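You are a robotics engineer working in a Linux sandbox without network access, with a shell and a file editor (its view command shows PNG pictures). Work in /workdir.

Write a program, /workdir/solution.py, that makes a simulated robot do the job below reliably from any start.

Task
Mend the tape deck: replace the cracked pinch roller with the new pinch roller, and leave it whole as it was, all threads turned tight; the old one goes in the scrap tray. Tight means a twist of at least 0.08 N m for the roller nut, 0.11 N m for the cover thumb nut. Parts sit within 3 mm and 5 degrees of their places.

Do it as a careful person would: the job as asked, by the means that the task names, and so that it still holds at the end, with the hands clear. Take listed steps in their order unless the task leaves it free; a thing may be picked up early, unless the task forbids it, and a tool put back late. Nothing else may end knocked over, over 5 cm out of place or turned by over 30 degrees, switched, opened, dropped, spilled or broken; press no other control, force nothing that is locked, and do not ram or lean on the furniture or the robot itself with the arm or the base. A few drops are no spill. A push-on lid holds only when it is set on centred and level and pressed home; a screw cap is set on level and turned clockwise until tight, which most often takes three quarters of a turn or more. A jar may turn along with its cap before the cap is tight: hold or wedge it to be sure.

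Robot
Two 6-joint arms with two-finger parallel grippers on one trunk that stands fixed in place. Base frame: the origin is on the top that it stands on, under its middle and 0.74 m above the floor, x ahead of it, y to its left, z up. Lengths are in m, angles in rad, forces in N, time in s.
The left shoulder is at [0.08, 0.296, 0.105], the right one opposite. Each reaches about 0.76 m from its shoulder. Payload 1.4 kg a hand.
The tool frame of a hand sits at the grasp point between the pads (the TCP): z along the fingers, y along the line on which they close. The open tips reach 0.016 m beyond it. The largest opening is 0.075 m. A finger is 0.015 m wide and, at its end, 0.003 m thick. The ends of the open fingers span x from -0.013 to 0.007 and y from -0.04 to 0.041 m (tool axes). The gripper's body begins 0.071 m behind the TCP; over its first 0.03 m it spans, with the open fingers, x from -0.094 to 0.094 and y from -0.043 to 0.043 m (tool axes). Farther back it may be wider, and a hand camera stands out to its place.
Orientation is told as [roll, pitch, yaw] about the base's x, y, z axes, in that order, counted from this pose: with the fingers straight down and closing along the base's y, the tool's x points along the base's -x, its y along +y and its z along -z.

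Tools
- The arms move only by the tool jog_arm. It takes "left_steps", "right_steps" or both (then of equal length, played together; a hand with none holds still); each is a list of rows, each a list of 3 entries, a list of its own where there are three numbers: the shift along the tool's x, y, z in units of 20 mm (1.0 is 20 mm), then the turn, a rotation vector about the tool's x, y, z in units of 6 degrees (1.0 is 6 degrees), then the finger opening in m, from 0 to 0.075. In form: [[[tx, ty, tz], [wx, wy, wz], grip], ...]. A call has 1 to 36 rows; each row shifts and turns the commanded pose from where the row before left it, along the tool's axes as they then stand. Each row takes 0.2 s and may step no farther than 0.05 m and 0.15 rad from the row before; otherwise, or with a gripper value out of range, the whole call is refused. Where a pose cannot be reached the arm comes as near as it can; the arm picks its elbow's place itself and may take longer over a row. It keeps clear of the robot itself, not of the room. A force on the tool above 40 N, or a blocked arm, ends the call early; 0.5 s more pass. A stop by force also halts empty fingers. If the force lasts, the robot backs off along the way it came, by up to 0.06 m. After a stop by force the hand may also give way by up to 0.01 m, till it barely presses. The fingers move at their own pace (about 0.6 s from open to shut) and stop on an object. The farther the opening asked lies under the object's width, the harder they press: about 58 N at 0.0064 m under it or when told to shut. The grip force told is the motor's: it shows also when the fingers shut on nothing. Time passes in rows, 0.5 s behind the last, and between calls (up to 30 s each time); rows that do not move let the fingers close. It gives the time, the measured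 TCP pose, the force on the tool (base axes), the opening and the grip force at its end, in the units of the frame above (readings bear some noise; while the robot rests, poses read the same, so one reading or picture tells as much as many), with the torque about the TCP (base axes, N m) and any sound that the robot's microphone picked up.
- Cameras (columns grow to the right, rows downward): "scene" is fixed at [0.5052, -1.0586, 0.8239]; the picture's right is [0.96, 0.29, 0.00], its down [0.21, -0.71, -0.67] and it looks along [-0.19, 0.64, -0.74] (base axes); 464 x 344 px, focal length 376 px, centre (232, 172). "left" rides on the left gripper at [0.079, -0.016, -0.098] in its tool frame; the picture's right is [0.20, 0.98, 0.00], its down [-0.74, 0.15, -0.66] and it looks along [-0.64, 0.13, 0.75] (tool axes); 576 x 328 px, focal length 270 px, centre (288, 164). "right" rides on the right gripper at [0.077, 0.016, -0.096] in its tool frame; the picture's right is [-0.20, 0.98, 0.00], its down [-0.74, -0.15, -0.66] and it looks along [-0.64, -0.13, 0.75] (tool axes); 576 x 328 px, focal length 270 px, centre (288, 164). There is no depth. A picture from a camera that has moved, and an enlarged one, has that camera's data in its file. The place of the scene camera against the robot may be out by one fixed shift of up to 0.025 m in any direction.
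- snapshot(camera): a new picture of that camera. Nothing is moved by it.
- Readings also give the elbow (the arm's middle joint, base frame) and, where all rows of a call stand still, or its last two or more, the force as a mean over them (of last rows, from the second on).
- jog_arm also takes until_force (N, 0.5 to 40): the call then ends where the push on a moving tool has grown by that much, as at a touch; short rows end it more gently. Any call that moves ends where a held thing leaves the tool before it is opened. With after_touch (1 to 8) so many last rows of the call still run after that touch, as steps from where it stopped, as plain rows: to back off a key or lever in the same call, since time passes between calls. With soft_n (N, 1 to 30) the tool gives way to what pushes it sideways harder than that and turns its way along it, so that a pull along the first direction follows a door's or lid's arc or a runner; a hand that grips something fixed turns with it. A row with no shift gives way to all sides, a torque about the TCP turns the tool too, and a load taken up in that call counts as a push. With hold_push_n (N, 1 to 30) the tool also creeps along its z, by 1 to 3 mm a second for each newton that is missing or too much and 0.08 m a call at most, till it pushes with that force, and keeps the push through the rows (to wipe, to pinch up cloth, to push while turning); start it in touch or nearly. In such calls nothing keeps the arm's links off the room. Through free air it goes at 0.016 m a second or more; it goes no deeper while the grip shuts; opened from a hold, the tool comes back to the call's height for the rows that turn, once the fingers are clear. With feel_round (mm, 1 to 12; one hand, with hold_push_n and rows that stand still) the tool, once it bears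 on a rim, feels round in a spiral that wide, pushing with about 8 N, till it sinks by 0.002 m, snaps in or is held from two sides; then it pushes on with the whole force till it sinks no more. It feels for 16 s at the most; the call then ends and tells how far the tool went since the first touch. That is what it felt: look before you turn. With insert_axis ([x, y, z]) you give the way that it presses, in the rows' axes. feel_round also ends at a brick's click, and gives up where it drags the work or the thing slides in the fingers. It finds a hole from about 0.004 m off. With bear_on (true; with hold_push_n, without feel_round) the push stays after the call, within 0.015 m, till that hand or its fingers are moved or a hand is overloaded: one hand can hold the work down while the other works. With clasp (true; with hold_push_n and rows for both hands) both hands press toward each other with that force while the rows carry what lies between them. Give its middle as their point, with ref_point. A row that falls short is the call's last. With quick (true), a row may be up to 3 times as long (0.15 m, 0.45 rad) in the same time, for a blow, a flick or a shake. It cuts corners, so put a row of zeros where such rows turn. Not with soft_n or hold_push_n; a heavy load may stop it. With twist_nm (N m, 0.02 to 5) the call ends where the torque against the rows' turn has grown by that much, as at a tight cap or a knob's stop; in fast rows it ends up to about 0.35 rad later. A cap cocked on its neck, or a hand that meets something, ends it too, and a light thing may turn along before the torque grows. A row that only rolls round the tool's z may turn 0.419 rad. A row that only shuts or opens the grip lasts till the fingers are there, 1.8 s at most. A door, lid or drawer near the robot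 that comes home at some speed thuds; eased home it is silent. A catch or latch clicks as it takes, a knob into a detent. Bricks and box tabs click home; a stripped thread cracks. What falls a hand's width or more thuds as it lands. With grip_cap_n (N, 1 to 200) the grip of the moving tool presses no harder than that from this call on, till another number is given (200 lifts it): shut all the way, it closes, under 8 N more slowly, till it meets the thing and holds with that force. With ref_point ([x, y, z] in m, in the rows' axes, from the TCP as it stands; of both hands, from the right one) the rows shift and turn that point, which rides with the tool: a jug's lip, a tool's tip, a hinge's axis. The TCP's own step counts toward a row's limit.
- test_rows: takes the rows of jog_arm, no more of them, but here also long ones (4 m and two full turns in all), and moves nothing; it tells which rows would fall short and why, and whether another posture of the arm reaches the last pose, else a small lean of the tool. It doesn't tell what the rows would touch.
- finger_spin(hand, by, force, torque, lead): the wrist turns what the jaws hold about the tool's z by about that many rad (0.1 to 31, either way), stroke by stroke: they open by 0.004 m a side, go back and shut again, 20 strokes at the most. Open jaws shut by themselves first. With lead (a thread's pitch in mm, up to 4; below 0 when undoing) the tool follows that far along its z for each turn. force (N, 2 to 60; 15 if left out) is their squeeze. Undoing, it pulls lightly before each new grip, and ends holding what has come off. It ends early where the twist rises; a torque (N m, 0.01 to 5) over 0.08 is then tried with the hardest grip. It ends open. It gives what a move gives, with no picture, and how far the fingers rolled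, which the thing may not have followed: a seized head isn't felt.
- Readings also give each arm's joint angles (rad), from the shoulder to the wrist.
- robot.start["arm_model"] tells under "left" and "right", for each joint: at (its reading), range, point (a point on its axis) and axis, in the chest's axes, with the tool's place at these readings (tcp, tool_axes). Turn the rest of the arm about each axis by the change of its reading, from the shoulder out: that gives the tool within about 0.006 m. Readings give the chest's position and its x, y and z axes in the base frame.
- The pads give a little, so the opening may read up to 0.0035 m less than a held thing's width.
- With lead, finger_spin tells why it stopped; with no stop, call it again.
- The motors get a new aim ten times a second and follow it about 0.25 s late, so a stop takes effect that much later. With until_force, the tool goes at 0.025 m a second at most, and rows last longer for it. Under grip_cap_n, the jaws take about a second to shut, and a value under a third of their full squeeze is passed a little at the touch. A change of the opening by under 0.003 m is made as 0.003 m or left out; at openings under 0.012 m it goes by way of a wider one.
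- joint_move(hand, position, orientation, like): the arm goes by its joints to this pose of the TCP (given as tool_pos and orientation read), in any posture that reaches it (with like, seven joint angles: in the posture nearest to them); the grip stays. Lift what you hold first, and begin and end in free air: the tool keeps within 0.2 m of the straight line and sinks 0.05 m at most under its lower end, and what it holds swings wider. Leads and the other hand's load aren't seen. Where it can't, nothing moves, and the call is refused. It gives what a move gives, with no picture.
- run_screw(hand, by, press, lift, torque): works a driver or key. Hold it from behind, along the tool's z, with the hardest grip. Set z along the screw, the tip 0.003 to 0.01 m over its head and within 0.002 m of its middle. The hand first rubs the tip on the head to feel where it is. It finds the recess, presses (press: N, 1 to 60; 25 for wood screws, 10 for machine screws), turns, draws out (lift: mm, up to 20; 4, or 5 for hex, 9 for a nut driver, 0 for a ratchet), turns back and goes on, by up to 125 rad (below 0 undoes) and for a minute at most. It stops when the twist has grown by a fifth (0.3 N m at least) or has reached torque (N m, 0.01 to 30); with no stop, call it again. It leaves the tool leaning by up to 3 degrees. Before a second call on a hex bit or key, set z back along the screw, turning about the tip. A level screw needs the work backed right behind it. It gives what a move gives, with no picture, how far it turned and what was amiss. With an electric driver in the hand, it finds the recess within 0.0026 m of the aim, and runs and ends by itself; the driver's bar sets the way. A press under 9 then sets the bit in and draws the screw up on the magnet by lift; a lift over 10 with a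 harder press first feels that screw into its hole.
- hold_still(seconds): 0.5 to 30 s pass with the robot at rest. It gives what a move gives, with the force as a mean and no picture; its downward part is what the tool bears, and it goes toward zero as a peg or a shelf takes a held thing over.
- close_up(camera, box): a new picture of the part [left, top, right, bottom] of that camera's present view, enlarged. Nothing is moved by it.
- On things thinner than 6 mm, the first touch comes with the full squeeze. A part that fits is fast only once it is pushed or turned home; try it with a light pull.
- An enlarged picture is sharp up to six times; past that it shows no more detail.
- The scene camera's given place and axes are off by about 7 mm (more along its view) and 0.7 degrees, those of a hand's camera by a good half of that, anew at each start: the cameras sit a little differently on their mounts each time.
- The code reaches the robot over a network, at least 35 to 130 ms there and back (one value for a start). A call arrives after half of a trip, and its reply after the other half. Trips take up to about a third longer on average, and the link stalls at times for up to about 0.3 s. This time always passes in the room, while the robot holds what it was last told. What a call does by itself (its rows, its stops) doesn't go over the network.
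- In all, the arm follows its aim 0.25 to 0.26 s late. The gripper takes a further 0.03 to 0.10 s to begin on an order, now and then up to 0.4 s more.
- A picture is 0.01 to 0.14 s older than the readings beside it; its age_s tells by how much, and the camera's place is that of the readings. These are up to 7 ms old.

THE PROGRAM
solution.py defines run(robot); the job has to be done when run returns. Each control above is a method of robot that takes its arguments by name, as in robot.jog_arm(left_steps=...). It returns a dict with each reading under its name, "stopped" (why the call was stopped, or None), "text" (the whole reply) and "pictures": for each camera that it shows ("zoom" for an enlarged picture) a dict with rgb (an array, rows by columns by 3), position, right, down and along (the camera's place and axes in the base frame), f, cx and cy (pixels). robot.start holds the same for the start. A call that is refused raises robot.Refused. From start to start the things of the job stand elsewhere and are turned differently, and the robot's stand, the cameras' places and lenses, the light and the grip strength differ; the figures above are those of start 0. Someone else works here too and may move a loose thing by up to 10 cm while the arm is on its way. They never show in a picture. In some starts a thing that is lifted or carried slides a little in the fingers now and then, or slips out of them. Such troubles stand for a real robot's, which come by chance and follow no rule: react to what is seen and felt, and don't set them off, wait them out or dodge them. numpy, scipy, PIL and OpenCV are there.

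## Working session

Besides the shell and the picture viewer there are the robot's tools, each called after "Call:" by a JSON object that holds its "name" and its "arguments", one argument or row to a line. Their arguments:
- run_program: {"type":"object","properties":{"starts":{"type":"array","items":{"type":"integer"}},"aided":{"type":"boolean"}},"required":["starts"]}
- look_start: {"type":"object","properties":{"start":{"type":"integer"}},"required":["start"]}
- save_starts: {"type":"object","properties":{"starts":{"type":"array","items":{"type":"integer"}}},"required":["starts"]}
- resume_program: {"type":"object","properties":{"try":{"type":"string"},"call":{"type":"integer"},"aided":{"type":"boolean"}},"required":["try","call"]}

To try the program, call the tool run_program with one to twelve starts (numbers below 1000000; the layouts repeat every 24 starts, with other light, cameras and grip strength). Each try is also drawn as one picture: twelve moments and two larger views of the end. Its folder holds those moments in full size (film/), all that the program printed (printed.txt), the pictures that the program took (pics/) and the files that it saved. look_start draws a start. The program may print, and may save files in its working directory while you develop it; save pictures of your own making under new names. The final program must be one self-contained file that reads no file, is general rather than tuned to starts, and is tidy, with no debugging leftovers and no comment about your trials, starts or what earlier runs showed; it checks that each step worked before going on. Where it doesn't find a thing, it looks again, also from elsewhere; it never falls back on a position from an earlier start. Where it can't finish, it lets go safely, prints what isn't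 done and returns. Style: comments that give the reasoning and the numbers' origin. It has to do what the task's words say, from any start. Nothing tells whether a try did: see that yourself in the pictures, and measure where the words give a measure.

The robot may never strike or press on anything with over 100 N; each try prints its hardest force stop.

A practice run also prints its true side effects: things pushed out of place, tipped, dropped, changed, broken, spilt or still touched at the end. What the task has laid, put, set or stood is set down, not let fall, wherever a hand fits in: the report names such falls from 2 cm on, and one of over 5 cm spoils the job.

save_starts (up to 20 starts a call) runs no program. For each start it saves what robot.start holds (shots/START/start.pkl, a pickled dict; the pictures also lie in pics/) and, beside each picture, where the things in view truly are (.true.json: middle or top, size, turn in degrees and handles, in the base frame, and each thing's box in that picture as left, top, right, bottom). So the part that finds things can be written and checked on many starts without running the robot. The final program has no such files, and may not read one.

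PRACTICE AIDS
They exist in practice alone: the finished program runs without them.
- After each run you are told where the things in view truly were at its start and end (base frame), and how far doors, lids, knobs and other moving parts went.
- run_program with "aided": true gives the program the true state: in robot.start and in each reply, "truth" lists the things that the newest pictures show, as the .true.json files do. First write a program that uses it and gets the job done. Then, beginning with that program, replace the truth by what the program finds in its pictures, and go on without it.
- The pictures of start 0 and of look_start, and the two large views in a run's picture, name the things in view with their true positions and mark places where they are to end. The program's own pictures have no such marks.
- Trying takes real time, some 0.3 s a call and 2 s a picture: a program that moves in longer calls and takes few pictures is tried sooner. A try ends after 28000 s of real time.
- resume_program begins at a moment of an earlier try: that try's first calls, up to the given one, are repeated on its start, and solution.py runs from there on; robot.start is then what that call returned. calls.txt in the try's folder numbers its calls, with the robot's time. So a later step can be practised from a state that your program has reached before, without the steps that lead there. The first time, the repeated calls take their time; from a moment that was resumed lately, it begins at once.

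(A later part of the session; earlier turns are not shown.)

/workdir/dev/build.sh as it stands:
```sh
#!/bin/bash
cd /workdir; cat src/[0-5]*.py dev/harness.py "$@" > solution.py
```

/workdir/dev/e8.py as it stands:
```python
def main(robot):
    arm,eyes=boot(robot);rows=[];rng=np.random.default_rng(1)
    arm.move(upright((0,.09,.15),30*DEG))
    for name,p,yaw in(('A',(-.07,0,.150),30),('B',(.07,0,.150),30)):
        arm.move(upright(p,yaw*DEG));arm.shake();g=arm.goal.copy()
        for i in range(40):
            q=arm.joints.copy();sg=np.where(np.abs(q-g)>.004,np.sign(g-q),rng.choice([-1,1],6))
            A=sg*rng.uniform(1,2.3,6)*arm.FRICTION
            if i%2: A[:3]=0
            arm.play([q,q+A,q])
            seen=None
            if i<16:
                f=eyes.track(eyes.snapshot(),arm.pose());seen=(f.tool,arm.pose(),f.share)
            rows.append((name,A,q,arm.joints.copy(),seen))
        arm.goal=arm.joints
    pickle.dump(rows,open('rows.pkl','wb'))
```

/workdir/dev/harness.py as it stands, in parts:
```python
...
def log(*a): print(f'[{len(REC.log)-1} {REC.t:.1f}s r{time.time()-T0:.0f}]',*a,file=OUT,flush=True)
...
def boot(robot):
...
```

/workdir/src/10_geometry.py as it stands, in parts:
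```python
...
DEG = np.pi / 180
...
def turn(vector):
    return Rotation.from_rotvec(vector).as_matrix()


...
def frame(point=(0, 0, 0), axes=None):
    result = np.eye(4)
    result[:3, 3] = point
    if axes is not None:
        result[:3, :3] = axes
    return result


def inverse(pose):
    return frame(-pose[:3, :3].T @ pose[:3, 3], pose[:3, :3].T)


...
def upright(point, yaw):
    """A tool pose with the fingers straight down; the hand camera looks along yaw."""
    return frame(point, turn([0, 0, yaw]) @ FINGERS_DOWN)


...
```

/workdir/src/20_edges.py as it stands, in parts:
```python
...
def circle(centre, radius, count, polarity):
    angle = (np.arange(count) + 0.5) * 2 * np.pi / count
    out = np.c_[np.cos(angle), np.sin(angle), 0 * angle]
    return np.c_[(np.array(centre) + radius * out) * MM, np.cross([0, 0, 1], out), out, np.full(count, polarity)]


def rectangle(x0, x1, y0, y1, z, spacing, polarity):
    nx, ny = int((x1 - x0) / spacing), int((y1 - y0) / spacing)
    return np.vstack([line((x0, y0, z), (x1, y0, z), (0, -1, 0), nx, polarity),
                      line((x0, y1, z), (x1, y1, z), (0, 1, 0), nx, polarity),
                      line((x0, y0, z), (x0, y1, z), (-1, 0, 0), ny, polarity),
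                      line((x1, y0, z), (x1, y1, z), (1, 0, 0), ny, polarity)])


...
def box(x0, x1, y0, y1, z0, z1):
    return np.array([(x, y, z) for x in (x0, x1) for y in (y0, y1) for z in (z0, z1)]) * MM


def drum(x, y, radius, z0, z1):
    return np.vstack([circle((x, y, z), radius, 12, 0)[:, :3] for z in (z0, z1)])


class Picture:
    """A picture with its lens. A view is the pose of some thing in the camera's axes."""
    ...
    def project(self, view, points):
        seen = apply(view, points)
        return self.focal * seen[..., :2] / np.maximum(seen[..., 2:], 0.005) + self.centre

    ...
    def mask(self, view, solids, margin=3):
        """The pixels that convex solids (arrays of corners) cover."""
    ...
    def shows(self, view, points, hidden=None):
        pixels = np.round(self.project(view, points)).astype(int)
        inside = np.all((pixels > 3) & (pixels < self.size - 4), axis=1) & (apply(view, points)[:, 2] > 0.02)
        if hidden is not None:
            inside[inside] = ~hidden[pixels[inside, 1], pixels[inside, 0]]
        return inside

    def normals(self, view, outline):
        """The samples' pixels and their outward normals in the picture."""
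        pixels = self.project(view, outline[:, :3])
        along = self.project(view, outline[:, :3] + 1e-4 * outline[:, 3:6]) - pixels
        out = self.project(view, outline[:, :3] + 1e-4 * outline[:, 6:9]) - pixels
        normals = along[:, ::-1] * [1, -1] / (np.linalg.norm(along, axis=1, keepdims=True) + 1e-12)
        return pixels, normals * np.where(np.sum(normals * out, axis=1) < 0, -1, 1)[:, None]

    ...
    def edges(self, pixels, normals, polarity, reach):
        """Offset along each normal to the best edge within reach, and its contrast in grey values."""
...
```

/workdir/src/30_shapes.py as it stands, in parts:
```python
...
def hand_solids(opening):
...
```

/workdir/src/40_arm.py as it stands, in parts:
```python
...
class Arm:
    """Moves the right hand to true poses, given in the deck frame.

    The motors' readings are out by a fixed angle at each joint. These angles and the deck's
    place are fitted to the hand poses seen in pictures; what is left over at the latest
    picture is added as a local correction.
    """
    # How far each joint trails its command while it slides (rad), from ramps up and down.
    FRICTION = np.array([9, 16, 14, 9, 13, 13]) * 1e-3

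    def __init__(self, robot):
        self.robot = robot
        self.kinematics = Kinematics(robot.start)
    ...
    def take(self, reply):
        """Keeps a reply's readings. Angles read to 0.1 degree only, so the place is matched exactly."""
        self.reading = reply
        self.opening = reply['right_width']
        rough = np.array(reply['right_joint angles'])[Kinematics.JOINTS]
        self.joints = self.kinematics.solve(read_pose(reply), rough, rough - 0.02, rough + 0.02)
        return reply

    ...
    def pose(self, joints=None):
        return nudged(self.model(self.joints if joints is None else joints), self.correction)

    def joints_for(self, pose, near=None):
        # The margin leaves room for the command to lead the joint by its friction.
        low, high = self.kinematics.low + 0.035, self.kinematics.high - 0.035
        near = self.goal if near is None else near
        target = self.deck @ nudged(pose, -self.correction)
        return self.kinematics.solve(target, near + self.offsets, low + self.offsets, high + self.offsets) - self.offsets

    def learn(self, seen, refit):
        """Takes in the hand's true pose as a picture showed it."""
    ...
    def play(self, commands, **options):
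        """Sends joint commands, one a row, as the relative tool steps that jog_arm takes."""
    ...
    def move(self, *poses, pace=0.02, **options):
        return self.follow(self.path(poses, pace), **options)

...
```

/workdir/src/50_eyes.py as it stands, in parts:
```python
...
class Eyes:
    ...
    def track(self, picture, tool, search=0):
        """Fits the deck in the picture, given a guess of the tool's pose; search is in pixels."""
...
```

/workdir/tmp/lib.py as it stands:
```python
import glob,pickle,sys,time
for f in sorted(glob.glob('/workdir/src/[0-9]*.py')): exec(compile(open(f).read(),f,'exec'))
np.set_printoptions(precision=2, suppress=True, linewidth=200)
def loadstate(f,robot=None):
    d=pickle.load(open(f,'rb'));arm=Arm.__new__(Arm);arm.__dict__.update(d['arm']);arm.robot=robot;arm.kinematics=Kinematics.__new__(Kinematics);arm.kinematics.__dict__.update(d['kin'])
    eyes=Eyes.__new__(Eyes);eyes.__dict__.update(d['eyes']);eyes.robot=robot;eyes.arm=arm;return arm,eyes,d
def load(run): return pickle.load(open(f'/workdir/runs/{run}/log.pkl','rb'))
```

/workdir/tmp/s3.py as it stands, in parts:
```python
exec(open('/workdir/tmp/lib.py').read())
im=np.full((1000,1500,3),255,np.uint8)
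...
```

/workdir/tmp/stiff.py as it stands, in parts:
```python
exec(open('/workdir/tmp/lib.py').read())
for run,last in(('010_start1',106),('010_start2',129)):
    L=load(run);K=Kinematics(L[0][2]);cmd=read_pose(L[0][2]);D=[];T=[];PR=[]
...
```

View /workdir/tmp/m.png

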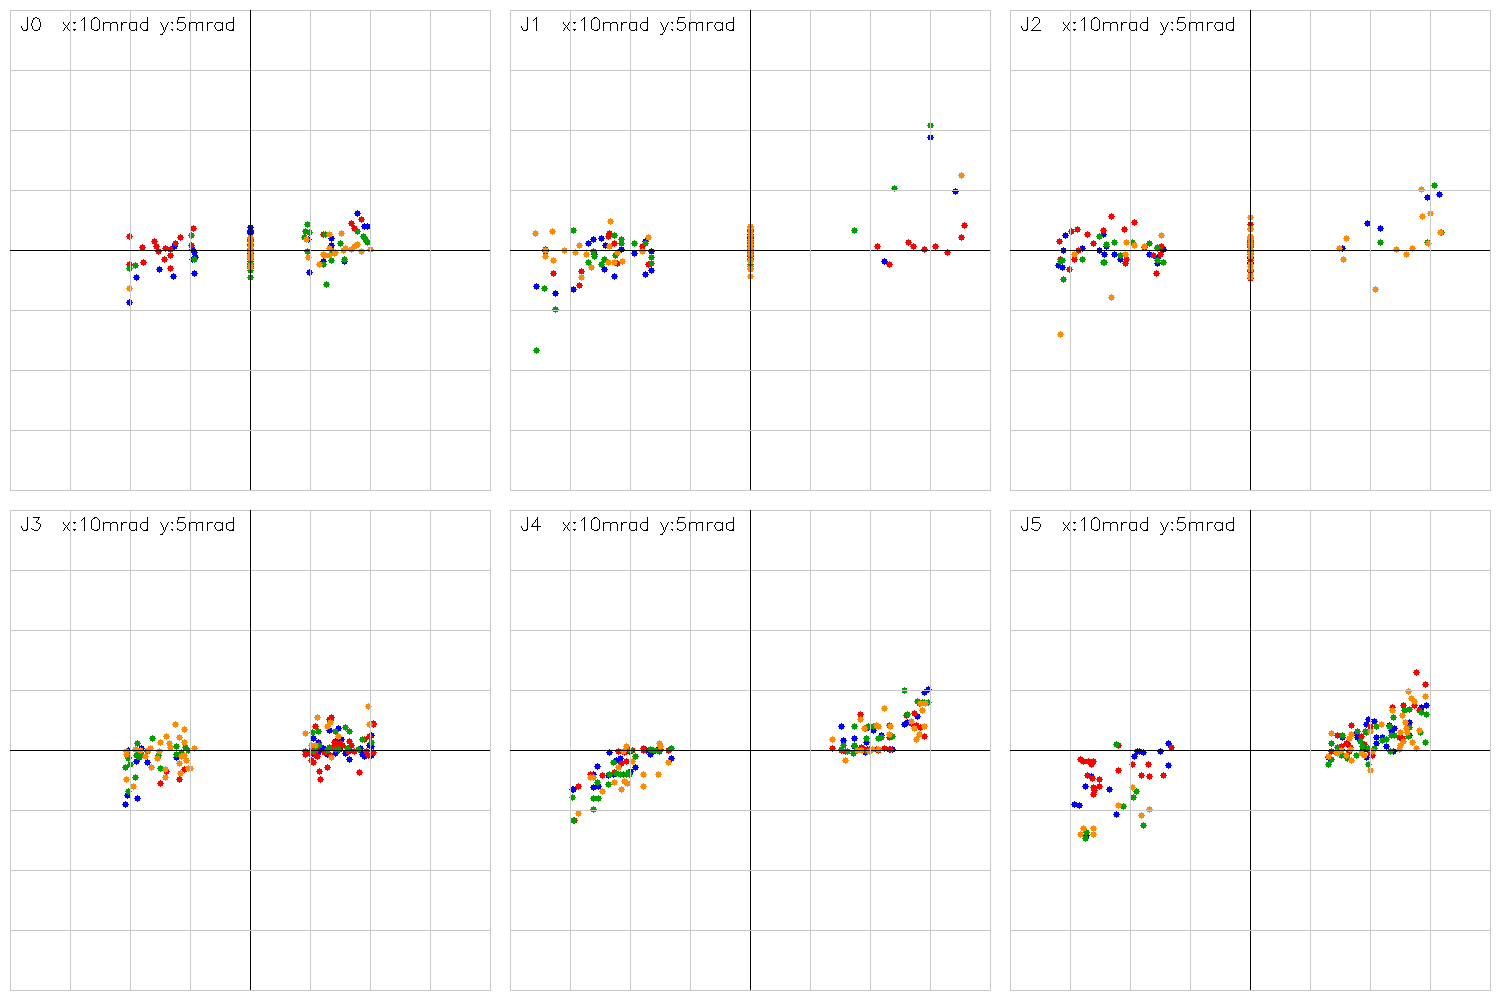

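```bash
cd /workdir
cat > tmp/tri.py <<'E'
exec(open('/workdir/tmp/lib.py').read())
L=load('010_start1');arm,eyes,d=loadstate('runs/010_start1/C.pkl')
eyes.cover=frame((.0347,.1062,0),turn([0,0,66*DEG]));eyes.clutter=[drum(-70,62,13,68,83),drum(20,-3,18,68,105),box(-55,-15,-5,25,68,90),drum(70,0,6,68,124),drum(-70,0,6,68,124),box(-50,100,15,200,68,70)]
V=[]
for i in range(133,len(L)):
    n,k,r=L[i]
    if n=='jog_arm':arm.take(r)
    if n=='snapshot':
        p=Picture(r['pictures']['right']);f=eyes.track(p,arm.pose());f=eyes.track(p,f.tool);arm.learn(f.tool,False)
        view=eyes.tool_view@inverse(f.tool);V.append((view,p,Picture(L[i+1][2]['pictures']['zoom']),Picture(L[i+2][2]['pictures']['zoom'])));print(i,f.share,f.count)
pickle.dump([(v,*[dict(a.__dict__) for a in ps]) for v,*ps in V],open('tmp/V.pkl','wb'))
def multi(x0,make,pics,reaches=(8,5,3)):
    x=np.array(x0,float)
    for reach in reaches:
        obs=[]
        for view,p in pics:
            s=make(x,inverse(view)[:3,3]);ok=p.shows(view,s[:,:3],p.mask(eyes.tool_view,hand_solids(.075)))
            if ok.sum()<3:continue
            px,nr=p.normals(view,s);o,c=p.edges(px,nr,s[:,9],reach);ok&=c>10
            obs.append((view,p,ok,(px+o[:,None]*nr)[ok],nr[ok],inverse(view)[:3,3]))
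        f=lambda x:np.concatenate([((p.project(v,make(x,e)[ok,:3])-g)*n).sum(1) for v,p,ok,g,n,e in obs])
        r=least_squares(f,x,loss='cauchy',f_scale=reach/4);x=r.x
    return x,np.median(np.abs(r.fun)),len(r.fun)
Z=[(v[0],v[3]) for v in V]
print('nut top',multi([20,-3.5,104,11.5],lambda x,e:circle(x[:3],x[3],72,0),Z,(14,8,5,4)))
print('nut hole',multi([20,-3.5,104,3.2],lambda x,e:circle(x[:3],x[3],36,0),Z,(10,6,3,2)))
def show(shapes,name):
    ims=[]
    for j in (0,3,5,8):
      for k in (2,3):
        view,p=V[j][0],V[j][k];im=cv2.resize((255*(p.rgb[...,::-1]/255)**.6).astype(np.uint8),None,fx=1.4,fy=1.4,interpolation=cv2.INTER_CUBIC)
        for s in shapes:
            for u in (p.project(view,s[:,:3])+.5)*1.4-.5:cv2.circle(im,tuple(np.round(u).astype(int).tolist()),1,(0,255,0),-1)
        ims.append(im)
    cv2.imwrite(name,np.vstack([np.hstack(ims[i:i+2]) for i in range(0,8,2)]))
show([circle((20,-3.5,104),11.5,30,0),circle((20,-3.5,86),15,30,0),circle((20,-3.5,73),15,30,0),circle((20,-3.5,86),10.5,30,0),circle((20,18,95),2.5,12,0),circle((70,0,123),2.5,8,0),circle((70,0,107),5,12,0),circle((-70,0,123),2.5,8,0),circle((-70,0,107),5,12,0),rectangle(-28,-16,2,16,88,2,0),rectangle(-47,-35,2,16,88,2,0)],'tmp/m.png')
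E
python3 tmp/tri.py
```

```text
134 0.9757575757575757 161
138 0.9696969696969697 128
142 0.9423868312757202 229
146 0.8650793650793651 109
150 0.9908256880733946 108
154 0.9333333333333333 112
158 0.928 116
162 0.9338842975206612 113
166 0.978494623655914 182
170 0.8934426229508197 109
nut top (array([ 19.96,  -3.84, 105.25,  11.48]), np.float64(0.9687840914381175), 669)
nut hole (array([ 20.  ,  -3.88, 105.2 ,   3.32]), np.float64(0.42073024191632324), 328)
```

View /workdir/tmp/m.png

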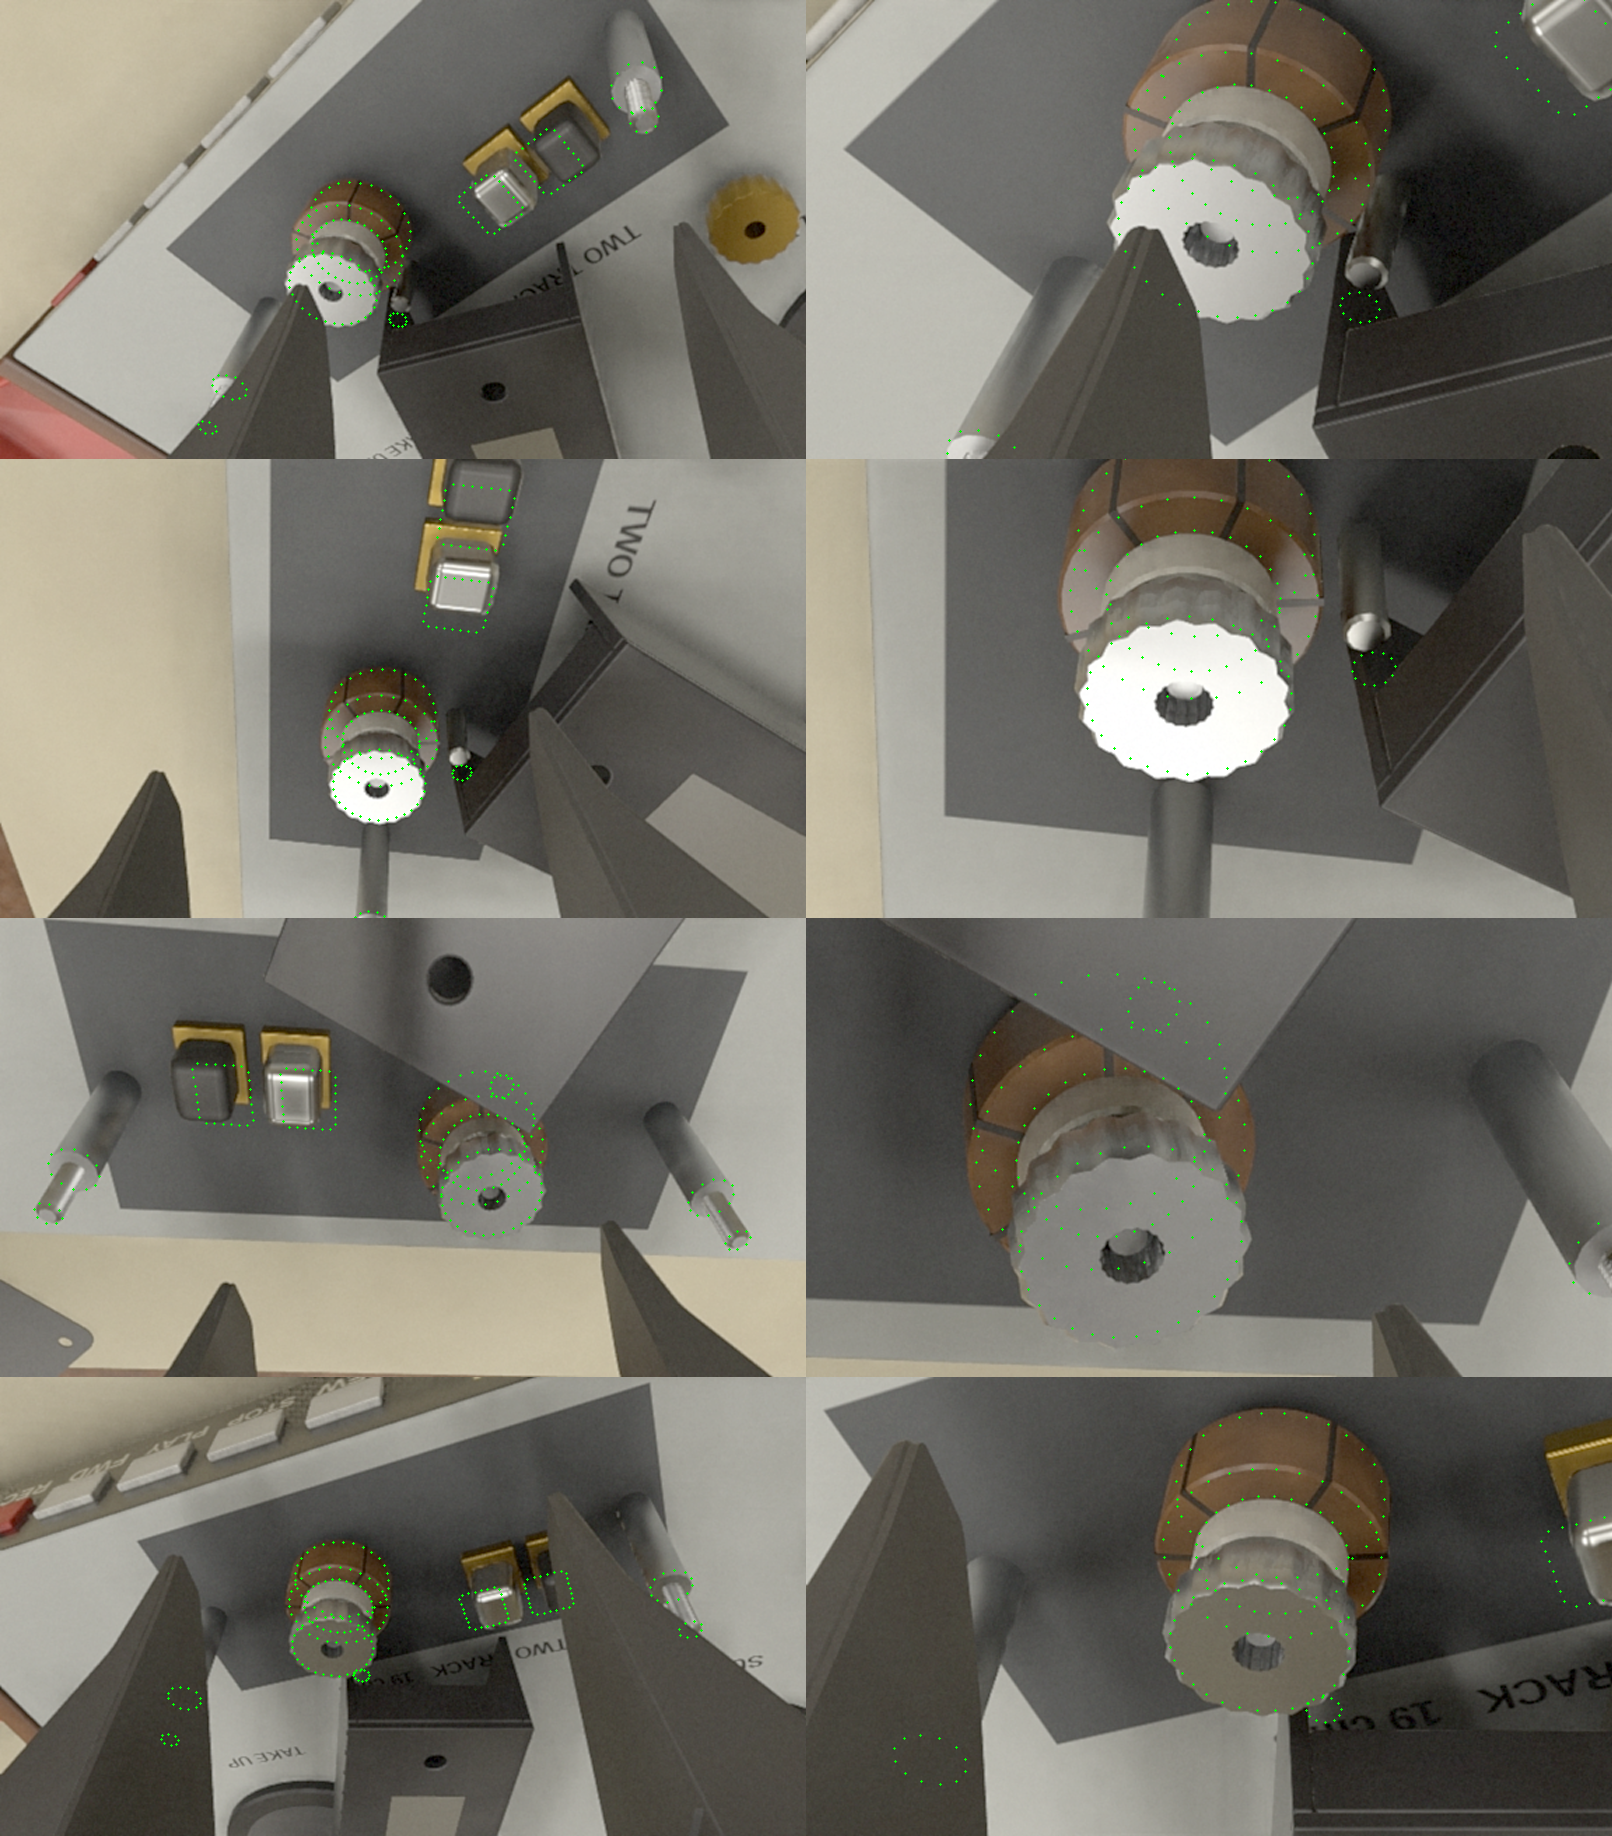

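```bash
cd /workdir
cat > dev/e9.py <<'E'
def main(robot):
    arm,eyes=boot(robot)
    arm.move(upright((0,.09,.15),30*DEG),upright((.0,0,.15),30*DEG));g=arm.goal.copy()
    for j,v in ((5,2.),(5,-2.),(5,1.),(5,-1.),(4,.6),(4,-.6),(3,-.6),(0,.6),(0,-.6),(2,.4),(2,-.4),(1,-.3)):
        e=np.eye(6)[j]
        arm.play([g+e*v*.2*k for k in range(1,5)],quick=True);q1=arm.joints.copy();t=robot.t
        arm.take(robot.hold_still(seconds=1.5));q2=arm.joints
        log(j,v,'tail',(q2-q1)*1e3,'left',(arm.command-q2)[j]*1e3)
        arm.play([g+e*v*.2*k for k in (3,2,1,0,0)],quick=True)
E
sed -i 's/(2,.4),(2,-.4),(1,-.3)/(2,-.4),(1,-.3)/' dev/e9.py
python3 - <<'E'
exec(open('/workdir/tmp/lib.py').read())
arm,eyes,d=loadstate('/workdir/runs/010_start1/C.pkl')
g=arm.joints_for(upright((0,0,.15),30*DEG));print(g,arm.kinematics.low,arm.kinematics.high)
for j,v in ((4,.6),(4,-.6),(3,-.6),(0,.6),(0,-.6),(2,.4),(2,-.4),(1,-.3)):print(j,v,arm.pose(g+np.eye(6)[j]*v*.8)[:3,3])
for s in range(24):
    try:
        import json
        T=json.load(open(glob.glob(f'/workdir/shots/{s}/pics/*scene.true.json')[0]))
        T=T if isinstance(T,list) else T[list(T)[0]]
        print(s,[(t['name'][:3],t['centre'][:2]) for t in T if t['name'] in('new pinch roller','scrap tray')],end='; ')
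    except Exception as e:print(s,e)
E
```

```text
[-0.3   0.15  1.58  1.47  1.6   0.04] [-2.58 -1.54  0.03 -1.54  0.03 -2.06] [3.02 2.06 3.05 1.54 3.11 2.06]
4 0.6 [ 0.04 -0.07  0.17]
4 -0.6 [-0.04  0.07  0.17]
3 -0.6 [0.1  0.05 0.16]
0 0.6 [-0.08  0.1   0.15]
0 -0.6 [ 0.03 -0.12  0.15]
2 0.4 [-0.07 -0.04  0.1 ]
2 -0.4 [0.05 0.03 0.23]
1 -0.3 [-0.02 -0.01  0.21]
0 'float' object is not iterable
1 'float' object is not iterable
2 'float' object is not iterable
3 'float' object is not iterable
4 'float' object is not iterable
5 'float' object is not iterable
6 'float' object is not iterable
7 'float' object is not iterable
8 'float' object is not iterable
9 'float' object is not iterable
10 'float' object is not iterable
11 'float' object is not iterable
12 'float' object is not iterable
13 'float' object is not iterable
14 'float' object is not iterable
15 'float' object is not iterable
16 list index out of range
17 'float' object is not iterable
18 'float' object is not iterable
19 'float' object is not iterable
20 'float' object is not iterable
21 'float' object is not iterable
22 'float' object is not iterable
23 'float' object is not iterable
```

Call:
{"name": "run_program", "arguments": {
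  "starts": [1]
}}

```text
start 1: the program ran to its end; ended at 141 s after 131 calls; force stops 0; side effects: none; picture: runs/013_start1/film.png
truly, at the start (base frame, m): new pinch roller middle [0.157, -0.18, 0.007], turned -26.0 degrees; head cover middle [0.298, -0.38, 0.09], turned -45.0 degrees; cover thumb nut middle [0.249, -0.331, 0.116], turned -45.0 degrees; cover thumb nut middle [0.348, -0.43, 0.116], turned -45.0 degrees; deck scrap top [0.493, -0.567, 0.004], turned -54.0 degrees; tape deck middle [0.361, -0.318, 0.062], turned -45.0 degrees; scrap tray middle [0.493, -0.567, 0.013], turned -54.0 degrees
truly, at the end (base frame, m): head cover middle [0.298, -0.38, 0.09], turned -45.0 degrees; cover thumb nut middle [0.249, -0.331, 0.116], turned -45.0 degrees; cover thumb nut middle [0.348, -0.43, 0.116], turned -45.0 degrees; deck scrap top [0.493, -0.567, 0.004], turned -54.0 degrees; tape deck middle [0.361, -0.318, 0.062], turned -45.0 degrees; scrap tray middle [0.493, -0.567, 0.013], turned -54.0 degrees; leaflet middle [0.633, -0.158, 0.133], turned -51.0 degrees
```

```bash
cd /workdir; tail -n 11 runs/013_start1/trace.txt | cut -c1-200; ls shots/1 shots/1/pics; head -c 700 shots/1/pics/*scene.true.json
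```

```text
[2 3.9s r5] fingers 0.9672131147540983 [ 82.72  17.21 -98.35]
[3 3.9s r5] fingers 0.989247311827957 [ 82.85  16.88 -98.54]
[4 3.9s r7] look 0.7836065573770492 239 [ 2.15 -5.07  1.14] [ 3.09 -2.8   4.6 ] off [ 0.3  -0.28 -0.26 -0.29 -0.29 -0.43] corr [-0.01 -0.05 -0.04]
[6 7.7s r11] look 0.8619528619528619 256 [-1.47  2.93  0.19] [0.28 0.58 0.  ] off [-0.16 -0.02  0.29 -3.88 -1.87 -5.32] corr [ 0.19 -0.06  0.09]
[8 11.3s r16] look 0.9358288770053476 350 [-0.98  1.19  0.07] [0.09 0.06 0.02] off [ 0.    0.39 -0.06 -3.96 -1.87 -5.26] corr [-0.28  0.46 -0.03]
[10 14.2s r20] look 0.9854651162790697 339 [-1.36  1.63  0.85] [0.1  0.32 0.03] off [-0.01  0.22 -0.08 -3.73 -1.88 -4.77] corr [-1.09  0.96  0.46]
[12 18.9s r25] look 0.9464285714285714 159 [ 0.37 -1.02  0.14] [-0.19 -0.09  0.19] off [ 0.    0.06 -0.09 -3.51 -1.89 -4.99] corr [-0.31 -0.03  0.32]
[14 21.4s r28] look 0.9417040358744395 210 [ 0.91 -0.65  0.15] [-0.05 -0.28 -0.1 ] off [ 0.01 -0.07 -0.08 -3.39 -1.87 -5.12] corr [ 0.23 -0.43  0.29]
shots/1:
pics
start.pkl

shots/1/pics:
000_left.json
000_left.png
000_left.true.json
000_right.json
000_right.png
000_right.true.json
000_scene.json
000_scene.png
000_scene.true.json
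{"time_s": 0.0, "things": [{"name": "new pinch roller", "centre": [0.157, -0.18, 0.007], "size": [0.032, 0.03, 0.013], "yaw": -26.0, "tilt": 0, "foot_top_z": [0.0, 0.013], "box": [194, 112, 205, 119]}, {"name": "head cover", "centre": [0.298, -0.38, 0.09], "size": [0.172, 0.056, 0.041], "yaw": -45.0, "tilt": 0, "foot_top_z": [0.069, 0.11], "box": [194, 130, 245, 199]}, {"name": "cover thumb nut", "centre": [0.249, -0.331, 0.116], "size": [0.023, 0.022, 0.013], "yaw": -45.0, "tilt": 0, "foot_top_z": [0.11, 0.123], "box": [202, 131, 211, 140]}, {"name": "cover thumb nut", "centre": [0.348, -0.43, 0.116], "size": [0.023, 0.022, 0.013], "yaw": -45.0, "tilt": 0, "foot_top_z": [0.11, 0.123], "box"
```

```bash
cd /workdir; dev/build.sh dev/e9.py; python3 - <<'E'
import json,glob
for s in range(24):
    f=glob.glob(f'/workdir/shots/{s}/pics/*scene.true.json')
    if f:
        T=json.load(open(f[0]))['things'];print(s,[t['centre'][:2] for t in T if t['name'] in('new pinch roller','scrap tray')],end='; ')
E
```

```text
0 [[0.117, -0.137], [0.442, -0.64]]; 1 [[0.157, -0.18], [0.493, -0.567]]; 2 [[0.159, -0.162], [0.488, -0.604]]; 3 [[0.228, -0.086], [0.586, -0.521]]; 4 [[0.172, -0.109], [0.571, -0.492]]; 5 [[0.121, -0.14]]; 6 [[0.511, -0.561]]; 7 [[0.212, -0.037]]; 8 [[0.129, -0.156], [0.465, -0.633]]; 9 [[0.243, -0.057], [0.585, -0.599]]; 10 [[0.132, -0.087], [0.567, -0.568]]; 11 [[0.024, -0.121], [0.428, -0.657]]; 12 [[0.211, -0.079], [0.606, -0.496]]; 13 [[0.134, -0.084], [0.461, -0.642]]; 14 [[0.122, -0.165], [0.521, -0.566]]; 15 [[0.087, -0.086], [0.502, -0.628]]; 17 [[0.184, 0.003], [0.584, -0.585]]; 18 [[0.241, -0.08]]; 19 [[0.139, -0.214], [0.525, -0.553]]; 20 [[0.063, -0.047]]; 21 [[0.191, -0.069], [0.585, -0.519]]; 22 [[0.24, -0.109], [0.584, -0.528]]; 23 [[0.245, -0.091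], [0.556, -0.551]]; 
```

Call:
{"name": "run_program", "arguments": {
  "starts": [1]
}}

```text
start 1: the program ran to its end; ended at 82 s after 48 calls; force stops 0; side effects: none; picture: runs/014_start1/film.png
truly, at the start (base frame, m): new pinch roller middle [0.157, -0.18, 0.007], turned -26.0 degrees; head cover middle [0.298, -0.38, 0.09], turned -45.0 degrees; cover thumb nut middle [0.249, -0.331, 0.116], turned -45.0 degrees; cover thumb nut middle [0.348, -0.43, 0.116], turned -45.0 degrees; deck scrap top [0.493, -0.567, 0.004], turned -54.0 degrees; tape deck middle [0.361, -0.318, 0.062], turned -45.0 degrees; scrap tray middle [0.493, -0.567, 0.013], turned -54.0 degrees
truly, at the end (base frame, m): new pinch roller middle [0.157, -0.18, 0.007], turned -26.0 degrees; head cover middle [0.298, -0.38, 0.09], turned -45.0 degrees; cover thumb nut middle [0.249, -0.331, 0.116], turned -45.0 degrees; cover thumb nut middle [0.348, -0.43, 0.116], turned -45.0 degrees; deck scrap top [0.493, -0.567, 0.004], turned -54.0 degrees; tape deck middle [0.361, -0.318, 0.062], turned -45.0 degrees; scrap tray middle [0.493, -0.567, 0.013], turned -54.0 degrees; leaflet middle [0.633, -0.158, 0.133], turned -51.0 degrees
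```

```bash
cd /workdir; tail -n 11 runs/014_start1/trace.txt | cut -c1-200
```

```text
[17 28.2s r35] 5 2.0 tail [  0.53   1.03  -1.11   0.74   1.02 119.83] left 5.4884315990371135
[20 33.4s r41] 5 -2.0 tail [   0.25    0.16   -0.24   -0.23    0.07 -111.9 ] left -15.536507697380797
[23 38.7s r46] 5 1.0 tail [ 0.6   0.46 -0.41 -0.24  1.93 35.78] left 8.657554118503441
[26 44.0s r51] 5 -1.0 tail [  1.32   0.46   0.96   0.24   1.12 -52.46] left -15.87996233936606
[29 49.2s r57] 4 0.6 tail [-1.41 -0.61  0.89 -1.63 32.14 -0.94] left 16.517652307862285
[32 54.4s r62] 4 -0.6 tail [ -1.06   1.4   -0.74   0.41 -32.98  -0.6 ] left -16.09352106293582
[35 59.6s r68] 3 -0.6 tail [ -0.27   0.17  -0.23 -25.91   1.3    0.26] left -20.52470619049562
[38 64.8s r74] 0 0.6 tail [ 5.24  1.7  -1.16 -0.5  -0.12  2.23] left 4.15111063618151
[41 70.0s r79] 0 -0.6 tail [-6.75 -0.51  0.14  0.03 -1.59 -7.75] left -3.996705386396404
[44 75.2s r85] 2 -0.4 tail [ 0.21  0.42 -2.13  0.72  0.09  0.2 ] left -12.582242413754052
[47 80.4s r90] 1 -0.3 tail [-1.5  -2.24  0.76 -0.64 -2.18 -1.49] left -7.418223448076022
```

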